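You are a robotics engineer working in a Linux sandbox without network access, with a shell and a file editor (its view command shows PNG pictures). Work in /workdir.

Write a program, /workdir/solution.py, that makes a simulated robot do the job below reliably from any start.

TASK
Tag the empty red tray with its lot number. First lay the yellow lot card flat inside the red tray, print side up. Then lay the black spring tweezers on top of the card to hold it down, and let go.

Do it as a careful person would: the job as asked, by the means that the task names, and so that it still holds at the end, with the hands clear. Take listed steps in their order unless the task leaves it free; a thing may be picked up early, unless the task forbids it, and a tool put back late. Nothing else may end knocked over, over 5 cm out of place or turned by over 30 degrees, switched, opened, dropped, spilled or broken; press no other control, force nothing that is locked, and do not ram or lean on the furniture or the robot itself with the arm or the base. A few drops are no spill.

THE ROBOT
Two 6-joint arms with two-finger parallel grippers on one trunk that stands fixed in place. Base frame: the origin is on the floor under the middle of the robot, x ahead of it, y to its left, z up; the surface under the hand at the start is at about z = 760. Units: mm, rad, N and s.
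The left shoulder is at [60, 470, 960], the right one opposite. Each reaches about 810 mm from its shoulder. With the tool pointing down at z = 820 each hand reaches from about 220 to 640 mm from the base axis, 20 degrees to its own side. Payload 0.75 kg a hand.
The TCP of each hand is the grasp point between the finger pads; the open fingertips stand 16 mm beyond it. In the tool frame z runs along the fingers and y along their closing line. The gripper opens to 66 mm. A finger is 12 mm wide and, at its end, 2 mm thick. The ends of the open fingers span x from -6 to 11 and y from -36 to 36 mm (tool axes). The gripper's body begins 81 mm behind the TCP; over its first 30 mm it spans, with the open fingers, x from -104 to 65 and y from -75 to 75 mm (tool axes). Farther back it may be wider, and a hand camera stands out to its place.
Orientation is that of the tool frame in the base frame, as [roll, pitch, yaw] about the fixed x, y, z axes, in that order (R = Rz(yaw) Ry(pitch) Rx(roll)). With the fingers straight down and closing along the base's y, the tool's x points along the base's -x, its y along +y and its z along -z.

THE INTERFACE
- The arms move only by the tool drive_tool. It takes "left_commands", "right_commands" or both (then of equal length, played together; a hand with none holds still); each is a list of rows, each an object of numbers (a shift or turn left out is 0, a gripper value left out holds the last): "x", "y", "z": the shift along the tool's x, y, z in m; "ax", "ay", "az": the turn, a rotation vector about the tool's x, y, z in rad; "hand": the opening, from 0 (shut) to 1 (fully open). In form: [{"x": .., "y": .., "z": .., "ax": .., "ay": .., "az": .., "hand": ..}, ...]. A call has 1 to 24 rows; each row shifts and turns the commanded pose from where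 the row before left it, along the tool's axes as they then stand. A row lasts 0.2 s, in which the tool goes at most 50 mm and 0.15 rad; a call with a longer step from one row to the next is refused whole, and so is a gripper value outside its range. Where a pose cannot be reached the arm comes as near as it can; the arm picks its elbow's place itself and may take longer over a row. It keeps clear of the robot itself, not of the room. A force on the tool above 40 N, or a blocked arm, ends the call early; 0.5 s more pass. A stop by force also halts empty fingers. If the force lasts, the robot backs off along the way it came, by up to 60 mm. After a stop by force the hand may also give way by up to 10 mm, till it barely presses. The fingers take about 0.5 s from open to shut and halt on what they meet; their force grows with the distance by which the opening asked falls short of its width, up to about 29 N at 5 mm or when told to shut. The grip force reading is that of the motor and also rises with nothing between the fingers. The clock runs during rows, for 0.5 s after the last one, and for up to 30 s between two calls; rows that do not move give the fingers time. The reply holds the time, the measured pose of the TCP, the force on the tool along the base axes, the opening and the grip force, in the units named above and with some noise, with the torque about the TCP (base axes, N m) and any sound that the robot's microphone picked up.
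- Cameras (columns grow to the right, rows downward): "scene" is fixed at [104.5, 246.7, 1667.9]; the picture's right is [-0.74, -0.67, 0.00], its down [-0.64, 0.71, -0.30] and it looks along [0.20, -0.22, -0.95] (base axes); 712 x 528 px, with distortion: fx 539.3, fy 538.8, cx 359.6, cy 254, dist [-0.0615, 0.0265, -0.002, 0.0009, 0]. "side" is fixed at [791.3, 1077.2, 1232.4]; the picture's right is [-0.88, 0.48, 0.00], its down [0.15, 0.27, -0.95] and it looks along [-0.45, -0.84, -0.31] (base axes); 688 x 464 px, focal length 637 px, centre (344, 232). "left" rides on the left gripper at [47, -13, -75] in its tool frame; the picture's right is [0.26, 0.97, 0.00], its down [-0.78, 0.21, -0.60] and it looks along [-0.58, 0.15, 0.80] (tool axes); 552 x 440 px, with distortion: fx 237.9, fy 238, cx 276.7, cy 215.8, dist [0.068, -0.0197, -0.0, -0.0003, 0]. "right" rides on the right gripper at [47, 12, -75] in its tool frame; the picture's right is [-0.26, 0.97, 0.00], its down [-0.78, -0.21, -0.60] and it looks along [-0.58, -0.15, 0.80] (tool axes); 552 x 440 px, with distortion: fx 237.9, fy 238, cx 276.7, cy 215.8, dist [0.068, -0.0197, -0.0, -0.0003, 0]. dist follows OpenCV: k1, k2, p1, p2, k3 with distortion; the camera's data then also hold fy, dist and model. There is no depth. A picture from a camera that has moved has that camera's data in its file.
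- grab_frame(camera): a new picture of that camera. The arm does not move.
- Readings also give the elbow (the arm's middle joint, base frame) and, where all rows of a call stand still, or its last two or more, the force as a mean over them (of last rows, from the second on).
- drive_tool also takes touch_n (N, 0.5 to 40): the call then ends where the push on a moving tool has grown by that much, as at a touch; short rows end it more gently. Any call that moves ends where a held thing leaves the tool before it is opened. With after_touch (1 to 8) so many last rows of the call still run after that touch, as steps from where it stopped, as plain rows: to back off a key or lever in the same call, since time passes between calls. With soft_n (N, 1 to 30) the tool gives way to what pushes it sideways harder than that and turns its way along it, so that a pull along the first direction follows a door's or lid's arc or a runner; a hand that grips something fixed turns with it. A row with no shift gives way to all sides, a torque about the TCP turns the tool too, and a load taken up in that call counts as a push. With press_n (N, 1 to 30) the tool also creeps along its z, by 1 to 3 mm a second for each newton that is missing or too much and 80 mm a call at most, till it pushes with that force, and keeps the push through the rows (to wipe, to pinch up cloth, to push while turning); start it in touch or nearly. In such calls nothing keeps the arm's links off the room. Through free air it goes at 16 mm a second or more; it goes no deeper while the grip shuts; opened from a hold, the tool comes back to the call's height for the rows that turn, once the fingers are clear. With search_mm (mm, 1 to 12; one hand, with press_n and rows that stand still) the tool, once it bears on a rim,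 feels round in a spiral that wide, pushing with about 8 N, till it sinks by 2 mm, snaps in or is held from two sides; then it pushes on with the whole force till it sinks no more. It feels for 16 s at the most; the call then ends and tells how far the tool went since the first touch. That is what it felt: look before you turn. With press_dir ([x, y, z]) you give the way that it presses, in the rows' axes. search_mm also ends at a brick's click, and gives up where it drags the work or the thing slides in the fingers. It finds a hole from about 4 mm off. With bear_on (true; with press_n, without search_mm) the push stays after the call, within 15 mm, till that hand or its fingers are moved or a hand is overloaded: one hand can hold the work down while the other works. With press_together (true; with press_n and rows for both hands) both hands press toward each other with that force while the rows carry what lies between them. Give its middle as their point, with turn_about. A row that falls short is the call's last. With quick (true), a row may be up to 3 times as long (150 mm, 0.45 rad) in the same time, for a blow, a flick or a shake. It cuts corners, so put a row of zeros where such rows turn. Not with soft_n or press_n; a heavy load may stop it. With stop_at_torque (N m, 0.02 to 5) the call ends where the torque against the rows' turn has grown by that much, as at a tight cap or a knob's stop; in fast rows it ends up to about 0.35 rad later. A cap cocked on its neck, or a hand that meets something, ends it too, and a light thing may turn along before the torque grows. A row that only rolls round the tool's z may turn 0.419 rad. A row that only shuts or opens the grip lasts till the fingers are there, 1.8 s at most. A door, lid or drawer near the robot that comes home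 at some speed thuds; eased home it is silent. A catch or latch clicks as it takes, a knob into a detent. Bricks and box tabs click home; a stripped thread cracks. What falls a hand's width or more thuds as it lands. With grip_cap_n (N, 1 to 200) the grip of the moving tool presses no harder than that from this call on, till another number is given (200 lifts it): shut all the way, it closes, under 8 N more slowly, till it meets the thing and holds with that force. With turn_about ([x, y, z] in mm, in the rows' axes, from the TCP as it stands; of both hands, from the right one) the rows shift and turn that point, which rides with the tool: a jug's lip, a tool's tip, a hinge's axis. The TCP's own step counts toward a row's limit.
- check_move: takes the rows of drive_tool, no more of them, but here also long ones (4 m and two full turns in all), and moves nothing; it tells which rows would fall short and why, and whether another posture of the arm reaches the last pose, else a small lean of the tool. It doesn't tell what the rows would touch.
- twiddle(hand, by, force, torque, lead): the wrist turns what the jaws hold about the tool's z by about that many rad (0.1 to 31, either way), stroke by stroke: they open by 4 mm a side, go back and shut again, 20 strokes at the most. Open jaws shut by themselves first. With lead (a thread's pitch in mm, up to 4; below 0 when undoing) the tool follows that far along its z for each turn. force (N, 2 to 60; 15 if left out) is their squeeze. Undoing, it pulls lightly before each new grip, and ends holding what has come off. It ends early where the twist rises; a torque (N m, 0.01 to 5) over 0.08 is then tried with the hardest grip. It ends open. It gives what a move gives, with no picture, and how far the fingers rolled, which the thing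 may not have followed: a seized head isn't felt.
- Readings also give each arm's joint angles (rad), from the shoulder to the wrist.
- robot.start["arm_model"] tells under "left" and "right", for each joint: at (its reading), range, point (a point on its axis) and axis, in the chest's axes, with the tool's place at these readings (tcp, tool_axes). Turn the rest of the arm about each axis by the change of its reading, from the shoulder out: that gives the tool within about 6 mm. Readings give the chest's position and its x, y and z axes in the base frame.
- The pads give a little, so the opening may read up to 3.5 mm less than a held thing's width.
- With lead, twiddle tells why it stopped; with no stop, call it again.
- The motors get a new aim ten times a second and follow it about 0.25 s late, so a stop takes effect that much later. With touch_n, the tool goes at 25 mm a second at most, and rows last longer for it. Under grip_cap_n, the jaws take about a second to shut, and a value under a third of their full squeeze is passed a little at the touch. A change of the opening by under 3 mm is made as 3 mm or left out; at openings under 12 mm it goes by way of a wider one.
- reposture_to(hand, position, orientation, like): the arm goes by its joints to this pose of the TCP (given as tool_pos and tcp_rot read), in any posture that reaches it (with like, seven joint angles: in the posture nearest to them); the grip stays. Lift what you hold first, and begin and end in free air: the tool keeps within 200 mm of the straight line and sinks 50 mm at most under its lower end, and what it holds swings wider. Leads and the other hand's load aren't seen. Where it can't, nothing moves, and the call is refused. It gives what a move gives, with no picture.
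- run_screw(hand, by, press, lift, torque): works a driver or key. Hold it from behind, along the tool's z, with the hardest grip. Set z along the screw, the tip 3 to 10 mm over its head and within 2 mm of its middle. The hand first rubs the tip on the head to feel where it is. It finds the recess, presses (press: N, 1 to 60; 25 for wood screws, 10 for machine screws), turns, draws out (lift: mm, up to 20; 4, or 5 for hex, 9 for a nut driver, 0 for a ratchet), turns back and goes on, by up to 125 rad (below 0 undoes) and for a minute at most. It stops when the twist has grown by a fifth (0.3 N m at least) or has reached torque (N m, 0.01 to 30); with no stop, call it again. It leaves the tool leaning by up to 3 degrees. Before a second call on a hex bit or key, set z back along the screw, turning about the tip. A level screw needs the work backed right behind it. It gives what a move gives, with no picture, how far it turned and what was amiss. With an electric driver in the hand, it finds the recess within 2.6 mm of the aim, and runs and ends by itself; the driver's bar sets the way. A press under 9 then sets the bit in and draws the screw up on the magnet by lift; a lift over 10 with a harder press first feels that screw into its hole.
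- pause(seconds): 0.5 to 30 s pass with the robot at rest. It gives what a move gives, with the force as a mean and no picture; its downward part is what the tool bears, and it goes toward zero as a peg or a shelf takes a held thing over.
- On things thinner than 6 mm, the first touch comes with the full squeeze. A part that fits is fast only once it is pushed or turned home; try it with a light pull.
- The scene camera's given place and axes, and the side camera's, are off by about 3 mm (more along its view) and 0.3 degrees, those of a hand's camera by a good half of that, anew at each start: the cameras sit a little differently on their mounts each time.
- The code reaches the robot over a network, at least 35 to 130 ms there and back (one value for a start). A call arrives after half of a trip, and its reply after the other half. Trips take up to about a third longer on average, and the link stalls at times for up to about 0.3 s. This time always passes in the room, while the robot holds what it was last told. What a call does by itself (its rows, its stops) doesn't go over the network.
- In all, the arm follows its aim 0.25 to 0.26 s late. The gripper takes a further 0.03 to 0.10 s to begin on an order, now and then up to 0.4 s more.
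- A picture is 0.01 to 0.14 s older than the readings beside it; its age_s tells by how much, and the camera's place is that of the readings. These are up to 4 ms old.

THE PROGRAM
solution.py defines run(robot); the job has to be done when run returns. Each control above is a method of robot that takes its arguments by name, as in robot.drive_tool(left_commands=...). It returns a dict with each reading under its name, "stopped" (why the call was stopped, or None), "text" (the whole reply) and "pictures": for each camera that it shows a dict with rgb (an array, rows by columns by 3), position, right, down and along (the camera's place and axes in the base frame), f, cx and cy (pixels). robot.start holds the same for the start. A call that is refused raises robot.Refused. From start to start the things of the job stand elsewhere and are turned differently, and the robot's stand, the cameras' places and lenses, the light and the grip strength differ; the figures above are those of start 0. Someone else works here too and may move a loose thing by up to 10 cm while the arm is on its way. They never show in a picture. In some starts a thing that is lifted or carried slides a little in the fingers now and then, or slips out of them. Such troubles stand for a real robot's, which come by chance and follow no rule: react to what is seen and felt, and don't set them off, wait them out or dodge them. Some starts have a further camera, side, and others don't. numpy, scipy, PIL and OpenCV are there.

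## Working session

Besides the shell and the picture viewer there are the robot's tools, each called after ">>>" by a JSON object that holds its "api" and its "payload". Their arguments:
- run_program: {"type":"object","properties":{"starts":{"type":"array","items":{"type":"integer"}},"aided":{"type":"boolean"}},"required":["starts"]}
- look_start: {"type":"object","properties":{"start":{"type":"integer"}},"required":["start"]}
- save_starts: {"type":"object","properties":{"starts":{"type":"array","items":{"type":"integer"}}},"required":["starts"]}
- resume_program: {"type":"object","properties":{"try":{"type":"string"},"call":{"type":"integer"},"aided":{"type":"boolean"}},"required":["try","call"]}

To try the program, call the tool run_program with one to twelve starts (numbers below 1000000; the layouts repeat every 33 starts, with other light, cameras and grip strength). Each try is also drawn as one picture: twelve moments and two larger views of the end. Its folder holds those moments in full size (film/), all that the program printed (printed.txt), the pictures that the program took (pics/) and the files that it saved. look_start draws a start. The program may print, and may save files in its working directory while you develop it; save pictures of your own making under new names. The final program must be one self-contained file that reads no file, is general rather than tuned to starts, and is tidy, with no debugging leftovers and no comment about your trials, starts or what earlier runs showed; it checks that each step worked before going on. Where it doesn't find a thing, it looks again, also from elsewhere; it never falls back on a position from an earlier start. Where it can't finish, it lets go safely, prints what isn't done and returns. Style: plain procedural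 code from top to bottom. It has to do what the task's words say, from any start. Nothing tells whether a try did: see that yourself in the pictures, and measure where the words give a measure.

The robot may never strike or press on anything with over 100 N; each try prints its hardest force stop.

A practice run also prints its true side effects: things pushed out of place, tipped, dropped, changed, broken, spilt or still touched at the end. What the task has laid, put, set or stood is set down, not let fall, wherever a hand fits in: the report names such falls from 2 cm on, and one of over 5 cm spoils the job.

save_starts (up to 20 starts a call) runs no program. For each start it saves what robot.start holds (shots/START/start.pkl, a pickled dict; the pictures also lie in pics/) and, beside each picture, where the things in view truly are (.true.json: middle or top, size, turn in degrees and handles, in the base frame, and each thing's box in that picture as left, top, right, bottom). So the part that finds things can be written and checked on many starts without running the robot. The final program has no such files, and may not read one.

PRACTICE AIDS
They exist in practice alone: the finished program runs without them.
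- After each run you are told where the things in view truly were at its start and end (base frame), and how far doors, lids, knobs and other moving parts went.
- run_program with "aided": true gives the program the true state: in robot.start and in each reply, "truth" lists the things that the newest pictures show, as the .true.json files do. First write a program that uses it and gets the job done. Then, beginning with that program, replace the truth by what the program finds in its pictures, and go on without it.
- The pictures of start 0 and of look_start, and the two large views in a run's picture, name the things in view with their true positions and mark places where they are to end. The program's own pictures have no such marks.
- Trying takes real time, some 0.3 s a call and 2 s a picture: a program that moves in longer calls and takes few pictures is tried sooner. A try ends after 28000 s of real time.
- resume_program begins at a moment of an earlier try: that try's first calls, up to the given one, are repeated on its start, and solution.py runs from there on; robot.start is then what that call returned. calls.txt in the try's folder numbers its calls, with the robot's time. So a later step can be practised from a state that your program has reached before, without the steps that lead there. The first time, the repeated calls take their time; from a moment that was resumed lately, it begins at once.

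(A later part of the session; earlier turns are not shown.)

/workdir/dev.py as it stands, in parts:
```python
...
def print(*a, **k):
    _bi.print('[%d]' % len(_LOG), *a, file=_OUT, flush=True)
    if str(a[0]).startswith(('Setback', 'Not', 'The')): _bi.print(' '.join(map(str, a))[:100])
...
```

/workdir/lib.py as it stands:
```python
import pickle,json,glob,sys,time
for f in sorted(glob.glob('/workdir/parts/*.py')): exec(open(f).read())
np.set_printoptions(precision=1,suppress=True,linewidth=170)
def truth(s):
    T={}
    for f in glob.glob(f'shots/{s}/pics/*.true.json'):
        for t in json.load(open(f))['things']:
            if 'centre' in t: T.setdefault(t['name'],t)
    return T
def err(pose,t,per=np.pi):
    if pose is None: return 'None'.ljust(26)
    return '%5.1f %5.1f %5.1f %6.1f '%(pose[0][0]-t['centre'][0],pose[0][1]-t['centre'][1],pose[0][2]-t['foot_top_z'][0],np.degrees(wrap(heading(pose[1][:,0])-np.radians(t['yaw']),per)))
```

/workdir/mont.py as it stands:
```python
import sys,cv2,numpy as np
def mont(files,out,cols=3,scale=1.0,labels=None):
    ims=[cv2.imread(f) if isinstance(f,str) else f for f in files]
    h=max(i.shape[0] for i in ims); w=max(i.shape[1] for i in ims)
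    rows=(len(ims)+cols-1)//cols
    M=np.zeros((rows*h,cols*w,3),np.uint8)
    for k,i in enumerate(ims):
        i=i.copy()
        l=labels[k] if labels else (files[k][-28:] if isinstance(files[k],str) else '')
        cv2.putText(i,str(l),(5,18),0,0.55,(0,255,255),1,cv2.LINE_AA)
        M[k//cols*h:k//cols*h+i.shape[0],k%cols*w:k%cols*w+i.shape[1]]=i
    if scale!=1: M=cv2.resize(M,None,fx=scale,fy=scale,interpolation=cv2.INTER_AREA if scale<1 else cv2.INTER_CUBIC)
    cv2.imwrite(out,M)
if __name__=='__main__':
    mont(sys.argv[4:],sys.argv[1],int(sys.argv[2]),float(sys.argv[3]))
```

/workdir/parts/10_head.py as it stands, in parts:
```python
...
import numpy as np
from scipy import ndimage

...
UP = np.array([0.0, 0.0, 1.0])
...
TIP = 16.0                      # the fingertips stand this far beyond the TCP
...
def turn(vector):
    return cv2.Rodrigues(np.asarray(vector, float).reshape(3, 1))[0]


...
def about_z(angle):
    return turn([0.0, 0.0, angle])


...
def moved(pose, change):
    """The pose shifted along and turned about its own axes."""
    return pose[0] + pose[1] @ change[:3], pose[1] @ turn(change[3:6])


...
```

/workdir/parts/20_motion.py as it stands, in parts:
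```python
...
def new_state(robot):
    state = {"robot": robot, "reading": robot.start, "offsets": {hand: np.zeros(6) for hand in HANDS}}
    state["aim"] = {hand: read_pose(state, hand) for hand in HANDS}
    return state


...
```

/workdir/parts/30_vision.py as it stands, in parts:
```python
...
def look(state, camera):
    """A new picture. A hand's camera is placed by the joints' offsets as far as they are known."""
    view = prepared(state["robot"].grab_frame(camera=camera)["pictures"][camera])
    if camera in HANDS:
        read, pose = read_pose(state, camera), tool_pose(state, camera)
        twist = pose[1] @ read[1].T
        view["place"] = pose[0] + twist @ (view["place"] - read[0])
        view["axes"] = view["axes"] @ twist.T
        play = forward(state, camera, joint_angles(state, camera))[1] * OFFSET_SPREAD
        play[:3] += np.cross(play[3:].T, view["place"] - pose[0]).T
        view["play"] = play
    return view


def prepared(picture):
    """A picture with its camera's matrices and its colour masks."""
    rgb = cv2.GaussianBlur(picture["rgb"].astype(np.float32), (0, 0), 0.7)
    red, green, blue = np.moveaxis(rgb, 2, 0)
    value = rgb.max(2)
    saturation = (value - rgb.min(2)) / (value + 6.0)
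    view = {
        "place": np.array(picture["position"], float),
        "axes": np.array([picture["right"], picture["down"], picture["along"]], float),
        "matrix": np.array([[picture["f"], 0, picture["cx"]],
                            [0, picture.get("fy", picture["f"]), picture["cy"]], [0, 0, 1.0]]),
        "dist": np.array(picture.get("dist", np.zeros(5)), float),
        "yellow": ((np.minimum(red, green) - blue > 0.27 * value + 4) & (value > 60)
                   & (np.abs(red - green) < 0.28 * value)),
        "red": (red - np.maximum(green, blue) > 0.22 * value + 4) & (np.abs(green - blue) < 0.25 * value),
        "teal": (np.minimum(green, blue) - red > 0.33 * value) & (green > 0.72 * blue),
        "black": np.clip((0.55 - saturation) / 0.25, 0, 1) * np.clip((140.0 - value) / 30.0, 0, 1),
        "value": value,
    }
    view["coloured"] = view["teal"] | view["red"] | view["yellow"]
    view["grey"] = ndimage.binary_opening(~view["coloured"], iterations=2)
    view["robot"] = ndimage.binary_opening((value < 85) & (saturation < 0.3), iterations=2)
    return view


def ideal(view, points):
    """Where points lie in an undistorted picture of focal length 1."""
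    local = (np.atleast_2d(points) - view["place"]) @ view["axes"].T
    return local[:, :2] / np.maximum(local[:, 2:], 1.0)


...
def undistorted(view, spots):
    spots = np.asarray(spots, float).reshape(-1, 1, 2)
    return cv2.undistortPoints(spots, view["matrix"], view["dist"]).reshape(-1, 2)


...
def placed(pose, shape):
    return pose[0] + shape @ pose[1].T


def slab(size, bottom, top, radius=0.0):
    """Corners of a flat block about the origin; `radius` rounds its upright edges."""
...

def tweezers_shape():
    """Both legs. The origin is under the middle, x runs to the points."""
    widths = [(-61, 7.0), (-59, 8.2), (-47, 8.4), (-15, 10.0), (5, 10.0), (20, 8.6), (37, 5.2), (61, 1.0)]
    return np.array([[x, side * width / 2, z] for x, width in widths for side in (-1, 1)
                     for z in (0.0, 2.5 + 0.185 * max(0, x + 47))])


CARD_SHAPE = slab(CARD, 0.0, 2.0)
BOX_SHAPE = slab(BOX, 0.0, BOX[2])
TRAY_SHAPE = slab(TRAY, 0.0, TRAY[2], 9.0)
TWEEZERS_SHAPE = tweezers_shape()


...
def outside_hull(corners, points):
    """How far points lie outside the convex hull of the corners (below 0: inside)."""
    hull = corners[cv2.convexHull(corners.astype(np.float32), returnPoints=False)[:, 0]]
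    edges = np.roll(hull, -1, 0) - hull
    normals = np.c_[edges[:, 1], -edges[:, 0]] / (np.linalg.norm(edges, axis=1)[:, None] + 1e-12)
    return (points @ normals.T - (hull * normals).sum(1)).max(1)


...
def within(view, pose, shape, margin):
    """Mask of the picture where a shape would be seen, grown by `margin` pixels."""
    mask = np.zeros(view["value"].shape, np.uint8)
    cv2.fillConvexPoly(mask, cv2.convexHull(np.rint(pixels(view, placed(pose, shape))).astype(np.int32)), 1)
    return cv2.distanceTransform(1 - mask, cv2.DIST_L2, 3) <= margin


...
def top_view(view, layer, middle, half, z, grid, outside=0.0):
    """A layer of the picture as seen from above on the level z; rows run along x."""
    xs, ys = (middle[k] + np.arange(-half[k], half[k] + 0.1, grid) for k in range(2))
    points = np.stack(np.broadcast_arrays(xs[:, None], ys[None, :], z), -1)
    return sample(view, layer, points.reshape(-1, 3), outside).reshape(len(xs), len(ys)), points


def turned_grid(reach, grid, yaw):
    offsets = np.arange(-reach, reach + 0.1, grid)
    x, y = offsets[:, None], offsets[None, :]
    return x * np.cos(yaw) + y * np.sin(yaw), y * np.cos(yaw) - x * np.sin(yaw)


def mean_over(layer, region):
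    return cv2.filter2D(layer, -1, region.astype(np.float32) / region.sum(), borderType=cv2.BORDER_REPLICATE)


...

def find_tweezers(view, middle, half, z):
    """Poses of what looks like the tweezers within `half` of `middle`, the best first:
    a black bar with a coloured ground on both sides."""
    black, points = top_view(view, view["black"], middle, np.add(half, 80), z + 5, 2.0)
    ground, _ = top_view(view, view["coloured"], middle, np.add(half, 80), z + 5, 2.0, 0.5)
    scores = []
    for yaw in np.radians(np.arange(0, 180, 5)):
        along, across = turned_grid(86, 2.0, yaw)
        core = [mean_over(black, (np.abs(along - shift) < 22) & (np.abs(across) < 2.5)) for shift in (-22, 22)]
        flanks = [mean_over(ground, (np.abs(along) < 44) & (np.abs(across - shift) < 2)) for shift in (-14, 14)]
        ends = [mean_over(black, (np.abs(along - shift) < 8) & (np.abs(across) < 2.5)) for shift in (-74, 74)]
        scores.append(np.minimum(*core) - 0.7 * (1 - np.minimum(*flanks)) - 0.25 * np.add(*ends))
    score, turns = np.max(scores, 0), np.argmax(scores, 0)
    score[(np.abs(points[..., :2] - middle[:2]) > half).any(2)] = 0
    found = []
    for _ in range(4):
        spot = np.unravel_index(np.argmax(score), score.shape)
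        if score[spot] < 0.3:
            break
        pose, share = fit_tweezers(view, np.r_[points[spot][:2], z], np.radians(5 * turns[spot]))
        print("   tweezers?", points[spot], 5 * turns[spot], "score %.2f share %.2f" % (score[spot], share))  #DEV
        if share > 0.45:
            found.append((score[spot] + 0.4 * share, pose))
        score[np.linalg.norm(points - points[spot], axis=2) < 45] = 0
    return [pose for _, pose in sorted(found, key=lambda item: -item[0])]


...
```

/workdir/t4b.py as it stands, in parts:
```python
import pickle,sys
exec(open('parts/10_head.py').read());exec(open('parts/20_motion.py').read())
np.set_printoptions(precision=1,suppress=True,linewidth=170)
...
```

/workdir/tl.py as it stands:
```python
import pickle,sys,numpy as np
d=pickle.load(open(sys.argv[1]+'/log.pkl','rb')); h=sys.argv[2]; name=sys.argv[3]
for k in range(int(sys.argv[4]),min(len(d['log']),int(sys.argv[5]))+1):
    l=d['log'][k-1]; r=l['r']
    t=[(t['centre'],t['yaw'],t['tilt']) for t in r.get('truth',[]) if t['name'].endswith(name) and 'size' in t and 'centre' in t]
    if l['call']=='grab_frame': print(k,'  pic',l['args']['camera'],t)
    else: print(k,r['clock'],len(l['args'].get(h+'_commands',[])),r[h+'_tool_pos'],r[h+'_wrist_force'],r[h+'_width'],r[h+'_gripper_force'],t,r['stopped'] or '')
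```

```bash
cd /workdir; grep -h "REL" runs/015_start13/trace.txt | awk 'NR%3==1' | cut -c1-120; for s in 31 18; do echo == $s; grep -v correct runs/015_start$s/trace.txt | cut -c1-140; done; python3 tl.py runs/015_start31 left tweezers 4 16;  python3 tl.py runs/015_start18 left tweezers 1 16; ls runs/015_start31/pics/*.png runs/015_start18/pics/*.png
```

```text
[14] REL 24.1 [-14.4  12.3 -14.3] pivot dz -13 yaw -45.0 tilt 1 leg 10.5 w 7.8 30.8
[17] REL 29.3 [-15.3  10.6 -14.1] pivot dz -14 yaw -45.0 tilt 2 leg 10.5 w 7.8 31.0
[20] REL 34.2 [-15.   12.9 -14.3] pivot dz -15 yaw -45.0 tilt 2 leg 10.6 w 7.6 30.8
[23] REL 39.2 [-16.8  11.4 -14.7] pivot dz -16 yaw -44.0 tilt 3 leg 10.6 w 7.6 31.4
[26] REL 44.3 [-16.2  14.4 -14.4] pivot dz -15 yaw -45.0 tilt 2 leg 10.6 w 7.6 30.9
[29] REL 49.3 [-17.2  12.4 -14.7] pivot dz -18 yaw -44.0 tilt 4 leg 10.6 w 7.6 31.0
[32] REL 54.2 [-15.8  14.2 -15.1] pivot dz -17 yaw -45.0 tilt 3 leg 10.6 w 7.6 31.0
[35] REL 59.2 [-17.8  12.9 -14.9] pivot dz -17 yaw -44.0 tilt 4 leg 10.6 w 7.6 31.0
[38] REL 64.2 [-16.7  14.2 -15. ] pivot dz -17 yaw -44.0 tilt 3 leg 10.6 w 7.6 31.3
== 31
[3] survey tray [345.14  87.46 760.  ] 105 card [ 418.51 -140.2   816.27] room -217.9 share 0.99
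[3]    tweezers? [379. 234. 765.] 0 score 0.95 share 0.98
[3]    tweezers? [443. 460. 765.] 120 score 0.46 share 0.00
[3]    tweezers? [337. -28. 765.] 15 score 0.44 share 0.83
[3]    tweezers? [279. 184. 765.] 15 score 0.43 share 1.00
[3] plan 8.9 [ -0.2    0.    -7.   -74.71   0.  ] clear 1.4
[5]    tweezers? [378.86 243.55 765.  ] 0 score 1.00 share 1.00
[5]   tweezers found [-1.08  8.88 -0.47] 0.28058932422704086
[7]   tweezers seen [ 0.55 -1.58  0.8 ] share 0.99
[9]   tweezers seen [-1.11  3.22 -1.15] share 0.56
[11]   touch 2.0 [-0.94  0.07 -0.2 ] 5.2 [1.9, -0.3, 9.7]
[12] tweezers width 0.0 [ 0.16 -0.23 -1.  ]
[14]   holds 0.0 0.0
[15] Setback: the tweezers are not in the hand
[15] REL 23.3 [  54.2   58.1 -108.8] pivot dz -108 yaw -17.0 tilt 0 leg 10.6 w 0.0 24.9
== 18
[3] survey tray [371.8  134.78 760.  ] 78 card [419.73 -84.35 825.45] room -207.1 share 0.99
[3]    tweezers? [415. -40. 765.] 0 score 1.00 share 0.82
[3]    tweezers? [425. 356. 765.] 125 score 0.92 share 0.98
[3]    tweezers? [435. 230. 765.] 170 score 0.60 share 0.81
[3]    tweezers? [405.   6. 765.] 170 score 0.59 share 1.00
[3] plan 17.3 [   1.55   14.    -14.   -101.82    0.  ] clear -3.0
[5] Setback: the tweezers are not where they seemed to be
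[5] REL 14.0 [   2.6  378.7 -125.7] pivot dz -125 yaw -55.0 tilt 0 leg 10.6 w 50.0 0.1
4 12.7 13 [404.0, 232.2, 887.7] [-13.1, 9.8, 0.5] 50.1 0.1 [([392.0, 239.0, 761.0], 0.0, 0)] 
5   pic left [([392.0, 239.0, 761.0], 0.0, 0)]
6 14.9 6 [401.8, 243.2, 840.4] [3.3, -2.9, 7.0] 21.1 0.1 [([392.0, 239.0, 761.0], 0.0, 0)] 
7   pic left [([392.0, 239.0, 761.0], 0.0, 0)]
8 16.5 5 [401.9, 242.0, 802.9] [5.6, -2.7, 5.7] 21.1 0.2 [([447.0, 297.0, 761.0], -14.0, 0)] 
9   pic left [([456.0, 305.0, 761.0], -17.0, 0)]
10 18.2 5 [401.4, 248.4, 784.3] [1.7, -2.5, 5.2] 21.1 0.0 [([456.0, 305.0, 761.0], -17.0, 0)] 
11 19.8 5 [401.1, 249.3, 777.2] [1.9, -0.3, 9.7] 21.1 0.6 [([456.0, 305.0, 761.0], -17.0, 0)] 
12 20.9 2 [402.2, 249.0, 776.4] [4.8, -2.1, 6.2] 0.0 25.2 [([456.0, 305.0, 761.0], -17.0, 0)] 
13 23.3 9 [401.8, 246.9, 869.8] [-2.3, 0.0, -10.5] 0.0 24.9 [([456.0, 305.0, 761.0], -17.0, 0)] 
14   pic left [([456.0, 305.0, 761.0], -17.0, 0)]
15   pic left [([456.0, 305.0, 761.0], -17.0, 0)]
1 3.4 14 [261.5, 599.5, 1046.6] [-9.3, -7.4, -6.8] 66.0 0.0 [([434.0, 343.0, 761.0], -55.0, 0)] 
2 7.2 0 [262.3, 600.2, 1047.6] [-6.9, -5.4, -3.9] 66.0 0.1 [([434.0, 343.0, 761.0], -55.0, 0)] 
3   pic scene [([434.0, 343.0, 761.0], -55.0, 0)]
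4 14.0 19 [431.4, -35.7, 886.7] [-10.0, 14.4, 1.0] 50.0 0.1 [([434.0, 343.0, 761.0], -55.0, 0)] 
5   pic left [([434.0, 343.0, 761.0], -55.0, 0)]
runs/015_start18/pics/000_left.png
runs/015_start18/pics/000_right.png
runs/015_start18/pics/000_scene.png
runs/015_start18/pics/000_side.png
runs/015_start18/pics/004_scene.png
runs/015_start18/pics/007_left.png
runs/015_start31/pics/000_left.png
runs/015_start31/pics/000_right.png
runs/015_start31/pics/000_scene.png
runs/015_start31/pics/000_side.png
runs/015_start31/pics/004_scene.png
runs/015_start31/pics/007_left.png
runs/015_start31/pics/009_left.png
runs/015_start31/pics/011_left.png
runs/015_start31/pics/018_left.png
runs/015_start31/pics/019_left.png
```

```bash
cd /workdir; cat > t9.py <<'E'
from lib import *
from mont import mont
def dark(view, rgb, dist):
    size=int(view["matrix"][0,0]*26/dist)|1
    ground=cv2.morphologyEx(rgb,cv2.MORPH_CLOSE,cv2.getStructuringElement(cv2.MORPH_ELLIPSE,(size,size)))
    return (ground-rgb).sum(2)/(ground.sum(2)+10), ground
ims=[]
for d,k,c,dist in [('014_start31',49,(400,180),900),('014_start13',48,(400,180),900),('014_start18',24,(400,200),900),('014_start13',27,(410,330),200),('014_start13',31,(410,330),120),('014_start31',38,(350,75),190)]:
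    L=pickle.load(open(f'runs/{d}/log.pkl','rb'))['log']
    while L[k-1]['call']!='grab_frame': k+=1
    cam=L[k-1]['args']['camera']; p=L[k-1]['r']['pictures'][cam]; v=prepared(p)
    rgb=cv2.GaussianBlur(p['rgb'].astype(np.float32),(0,0),0.7)
    e,g=dark(v,rgb,dist)
    half=(200,200) if cam=='scene' else (100,100); grid=half[0]/200
    tv=np.dstack([top_view(v,rgb[...,i],np.r_[c,0],half,765,grid)[0] for i in (2,1,0)])
    te=top_view(v,e,np.r_[c,0],half,765,grid)[0]
    ims+= [tv.astype(np.uint8), cv2.applyColorMap((np.clip(te/0.8,0,1)*255).astype(np.uint8),cv2.COLORMAP_JET)]
mont(ims,'v/a.png',4,0.9)
E
python3 t9.py
```

```text
(no output)
```

View /workdir/v/a.png

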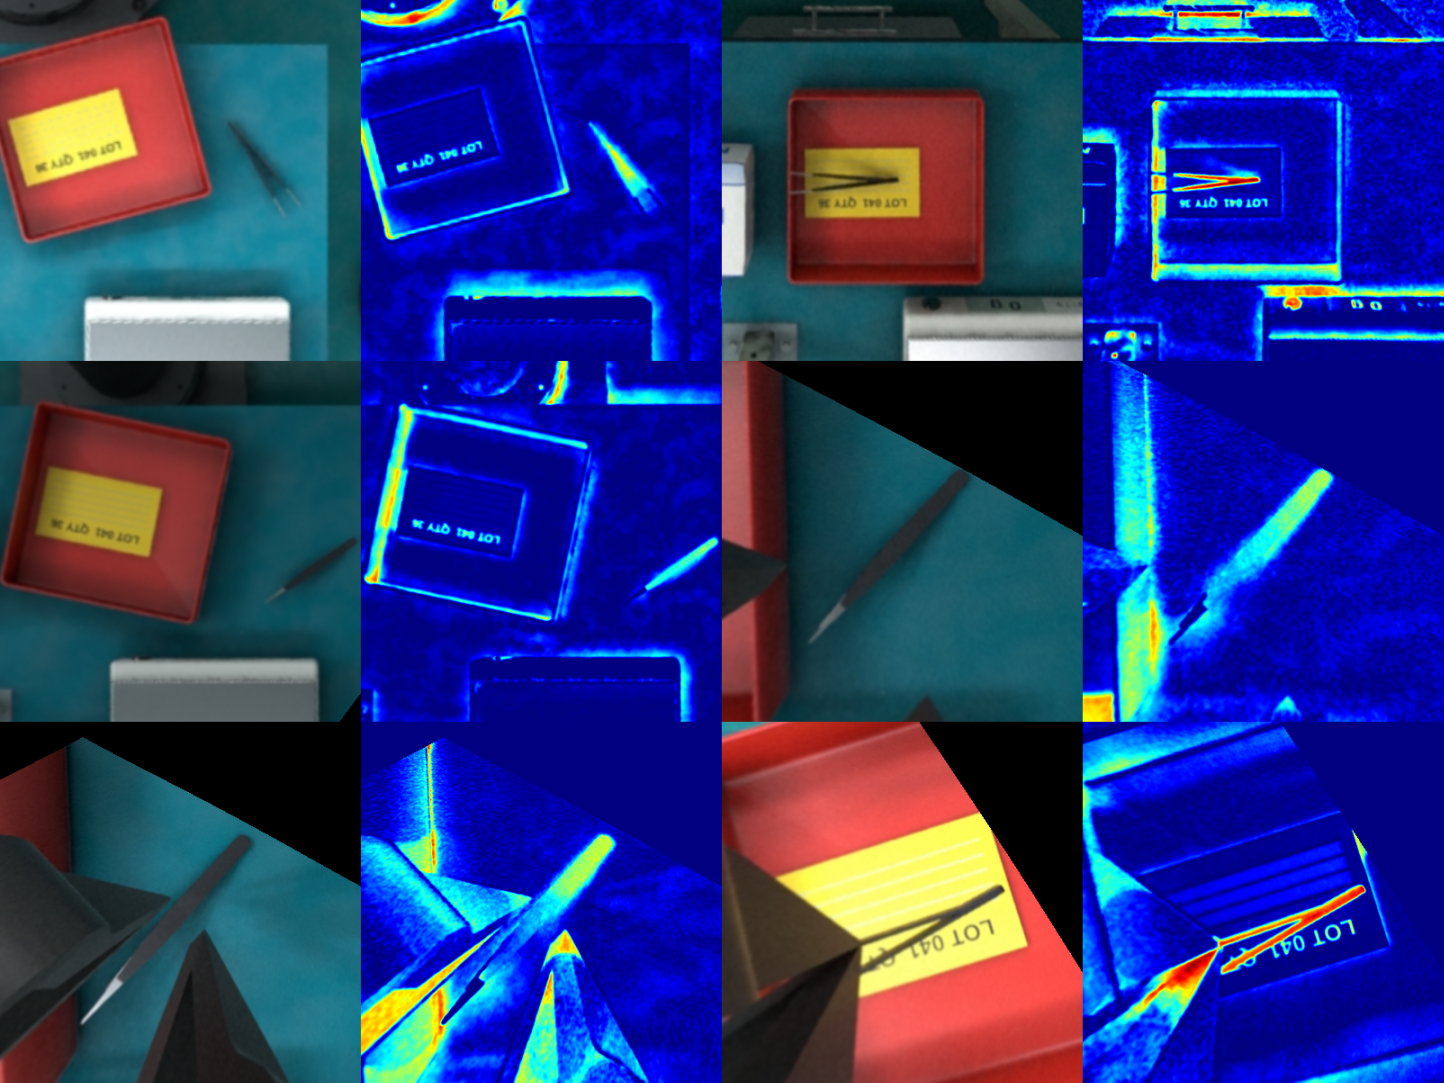

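```bash
cd /workdir; python3 - <<'E'
s=open('t9.py').read()
a=s.index('    ground=cv2'); b=s.index('ims=[]')
s=s[:a]+'''    chroma=rgb.max(2)-rgb.min(2)
    k=cv2.getStructuringElement(cv2.MORPH_ELLIPSE,(size,size))
    ground=cv2.morphologyEx(cv2.GaussianBlur(chroma,(0,0),1.0),cv2.MORPH_CLOSE,k)
    return (ground-chroma)/(ground+12), ground
'''+s[b:]
open('t9.py','w').write(s)
E
python3 t9.py
```

```text
(no output)
```

View /workdir/v/a.png

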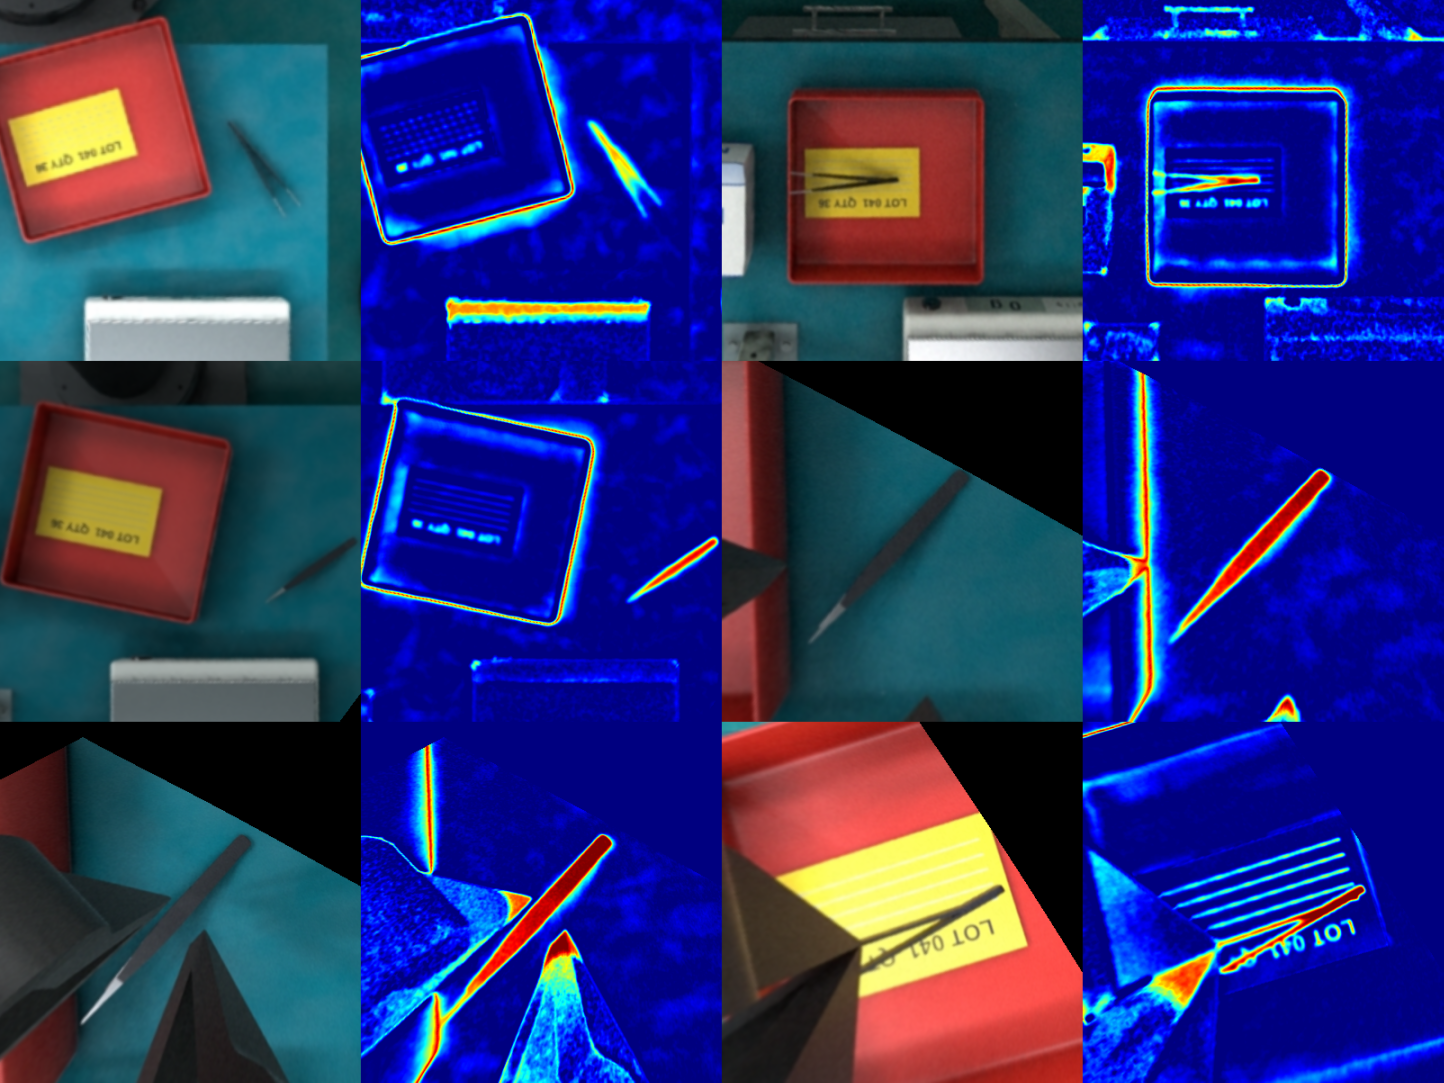

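```bash
cd /workdir; rm -rf parts_v2; cp -r parts parts_v2; python3 - <<'E'
import re
p='parts/30_vision.py'; s=open(p).read()
a=s.index('def tweezers_shape'); b=s.index('CARD_SHAPE = ')
s=s[:a]+'''def tweezers_legs(on_side):
    """The corners of each leg. The origin is on the ground under the middle, x runs to the points."""
    widths = [(-61, 7.0), (-59, 8.2), (-47, 8.4), (-15, 10.0), (5, 10.0), (20, 8.6), (37, 5.2), (61, 1.0)]
    lower = np.array([[x, side * width / 2, z] for x, width in widths for side in (-1, 1) for z in (0.0, 1.5)])
    upper = lower[8:] + np.outer(1.2 + 0.185 * (lower[8:, 0] + 47), UP)
    if on_side:
        return [(leg @ turn([np.pi / 2, 0, 0]).T + [0, 5.7, 5.0]) @ about_z(0.092).T for leg in (lower, upper)]
    return [lower, upper]


def finger_shape(opening, side):
    """The corners of a finger's last 70 mm, in the tool frame."""
    return np.array([[2.5 + x * (8 + 0.3 * up), side * (opening / 2 + y * (2 + 0.5 * up)), TIP - up]
                     for up in (0, 20, 40, 55) for x in (-1, 1) for y in (0, 1)])


'''+s[b:]
s=s.replace("TWEEZERS_SHAPE = tweezers_shape()\n","TWEEZERS_LEGS = {on_side: tweezers_legs(on_side) for on_side in (False, True)}\n")
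s=s.replace('''        "black": np.clip((0.55 - saturation) / 0.25, 0, 1) * np.clip((140.0 - value) / 30.0, 0, 1),
''','''        "chroma": value - rgb.min(2),
''')
s=s.replace('''    view["robot"] = ndimage.binary_opening((value < 85) & (saturation < 0.3), iterations=2)
''','''    view["robot"] = ndimage.binary_opening((value < 85) & (saturation < 0.3), iterations=2)
    view["fingers"] = np.zeros(value.shape, bool)
''')
a=s.index('def find_tweezers')
s=s[:a]+'''def colour_loss(view, near):
    """How much colour narrow things take from the ground about them, and where that tells nothing:
    on the fingers, and where red and teal blur to grey."""
    scale = view["matrix"][0, 0] / np.linalg.norm(near - view["place"])
    disc = cv2.getStructuringElement(cv2.MORPH_ELLIPSE, (int(26 * scale) | 1,) * 2)
    ground = cv2.morphologyEx(cv2.GaussianBlur(view["chroma"], (0, 0), 1.0), cv2.MORPH_CLOSE, disc)
    red, teal = (ndimage.distance_transform_edt(~ndimage.binary_opening(view[name])) for name in ("red", "teal"))
    return (ground - view["chroma"]) / (ground + 12), view["fingers"] | (np.maximum(red, teal) < 6 + 2 * scale)


def find_tweezers(view, middle, half, z):
    """Whatever looks like the tweezers within `half` of `middle`, the likeliest first:
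    for each its likeness, its pose and whether it lies on its side."""
    loss, unsure = colour_loss(view, np.r_[middle[:2], z])
    bars, points = top_view(view, loss * ~unsure, middle, np.add(half, 80), z + 5, 2.0)
    plain, _ = top_view(view, view["grey"] & ~view["fingers"], middle, np.add(half, 80), z + 5, 2.0, 0.5)
    scores = []
    for yaw in np.radians(np.arange(0, 180, 6)):
        along, across = turned_grid(50, 2.0, yaw)
        core = [mean_over(bars, (np.abs(along - shift) < 22) & (np.abs(across) < 4)) for shift in (-22, 22)]
        flanks = [mean_over(plain + bars, (np.abs(along) < 44) & (np.abs(across - shift) < 2)) for shift in (-16, 16)]
        scores.append(0.5 * (np.minimum(*core) + np.add(*core) / 2) - 0.35 * np.maximum(*flanks))
    score, turns = np.max(scores, 0), np.argmax(scores, 0)
    score[(np.abs(points[..., :2] - middle[:2]) > half).any(2)] = 0
    found = []
    for _ in range(4):
        spot = np.unravel_index(np.argmax(score), score.shape)
        if score[spot] < 0.15:
            break
        found.append(fit_tweezers(view, loss, unsure, (np.r_[points[spot][:2], z], about_z(np.radians(6 * turns[spot])))))
        print("   tweezers?", points[spot], 6 * turns[spot], "score %.2f likeness %.2f" % (score[spot], found[-1][0]), found[-1][2])  #DEV
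        score[np.linalg.norm(points - points[spot], axis=2) < 45] = 0
    return sorted((item for item in found if item[0] > 0.6), key=lambda item: -item[0])


def fit_tweezers(view, loss, unsure, bar):
    """Match the tweezers' legs, flat or on their side and both ways round, to the colour lost about a bar."""
    band = within(view, bar, slab(np.array([170.0, 36.0]), 0.0, 20.0), 0) & ~unsure
    spots = np.argwhere(band)[::1 + band.sum() // 2500]
    if len(spots) < 200:
        return 0.0, bar, False
    points, seen = undistorted(view, spots[:, ::-1]), loss[tuple(spots.T)]

    def unlikeness(change, start, legs):
        pose = moved(start, np.array([change[0], change[1], 0, 0, 0, change[2] / 50]))
        outside = np.min([outside_hull(ideal(view, placed(pose, leg)), points) for leg in legs], 0)
        drawn = 0.5 - 0.5 * np.tanh(outside * view["matrix"][0, 0] / 1.3)
        spread = np.cov(drawn, seen)
        return -spread[0, 1] / np.sqrt(spread[0, 0] * max(spread[1, 1], 0.12 * spread[0, 0]) + 1e-9)

    fits = []
    for on_side, legs in TWEEZERS_LEGS.items():
        for way in (0.0, np.pi):
            start = moved(moved(bar, np.array([0, 0, 0, 0, 0, way])), np.array([10.0, 0, 0, 0, 0, 0]))
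            best = optimize.minimize(unlikeness, np.zeros(3), (start, legs), "Nelder-Mead", options={
                "initial_simplex": np.vstack([np.zeros(3), np.diag([8.0, 2.0, 2.0])]), "xatol": 0.3, "fatol": 0.002})
            fits.append((-best.fun, moved(start, np.array([best.x[0], best.x[1], 0, 0, 0, best.x[2] / 50])), on_side))
    view["fits"] = [round(f[0], 2) for f in fits]  #DEV
    return max(fits, key=lambda item: item[0])
'''
s=s.replace('''        view["play"] = play
''','''        view["play"] = play
        for side in (-1, 1):
            view["fingers"] |= within(view, pose, finger_shape(state["reading"][camera + "_width"], side), 3)
''')
open(p,'w').write(s)
p='parts/10_head.py'; s=open(p).read()
s=s.replace("from scipy import ndimage","from scipy import ndimage, optimize"); open(p,'w').write(s)
E
cat >> lib.py <<'E'
class FakeRobot:
    def __init__(s,start): s.start=start
    def grab_frame(s,camera): return s.reply
def frames(d):
    """(call number, camera, view, truth by name, state) for each picture of a run"""
    D=pickle.load(open(d+'/log.pkl','rb')); rob=FakeRobot(D['start']); st=new_state(rob)
    for k,l in enumerate(D['log'],1):
        if l['call']=='grab_frame':
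            rob.reply=l['r']; st['reading']=l['last']
            T={}
            for t in l['r'].get('truth',[]):
                if 'centre' in t: T.setdefault(t['name'],t)
            cam=l['args']['camera']
            yield k,cam,(lambda cam=cam:look(st,cam)),T,st,l['r']['pictures'][cam]['rgb']
E
cat > t10.py <<'E'
from lib import *
from mont import mont
ims=[]
for d,ks in [('014_start13',(27,29,31,36)),('014_start31',(30,38)),('015_start31',(9,)),('014_start15',(45,46,47))]:
    for k,cam,get,T,st,rgb in frames('runs/'+d):
        if k in ks and cam=='left':
            v=get(); im=rgb[...,::-1].copy()
            m=v['fingers']; im[m&~ndimage.binary_erosion(m)]=(0,255,255); ims.append(im)
mont(ims,'v/a.png',4,0.65)
E
python3 t10.py
```

```text
(no output)
```

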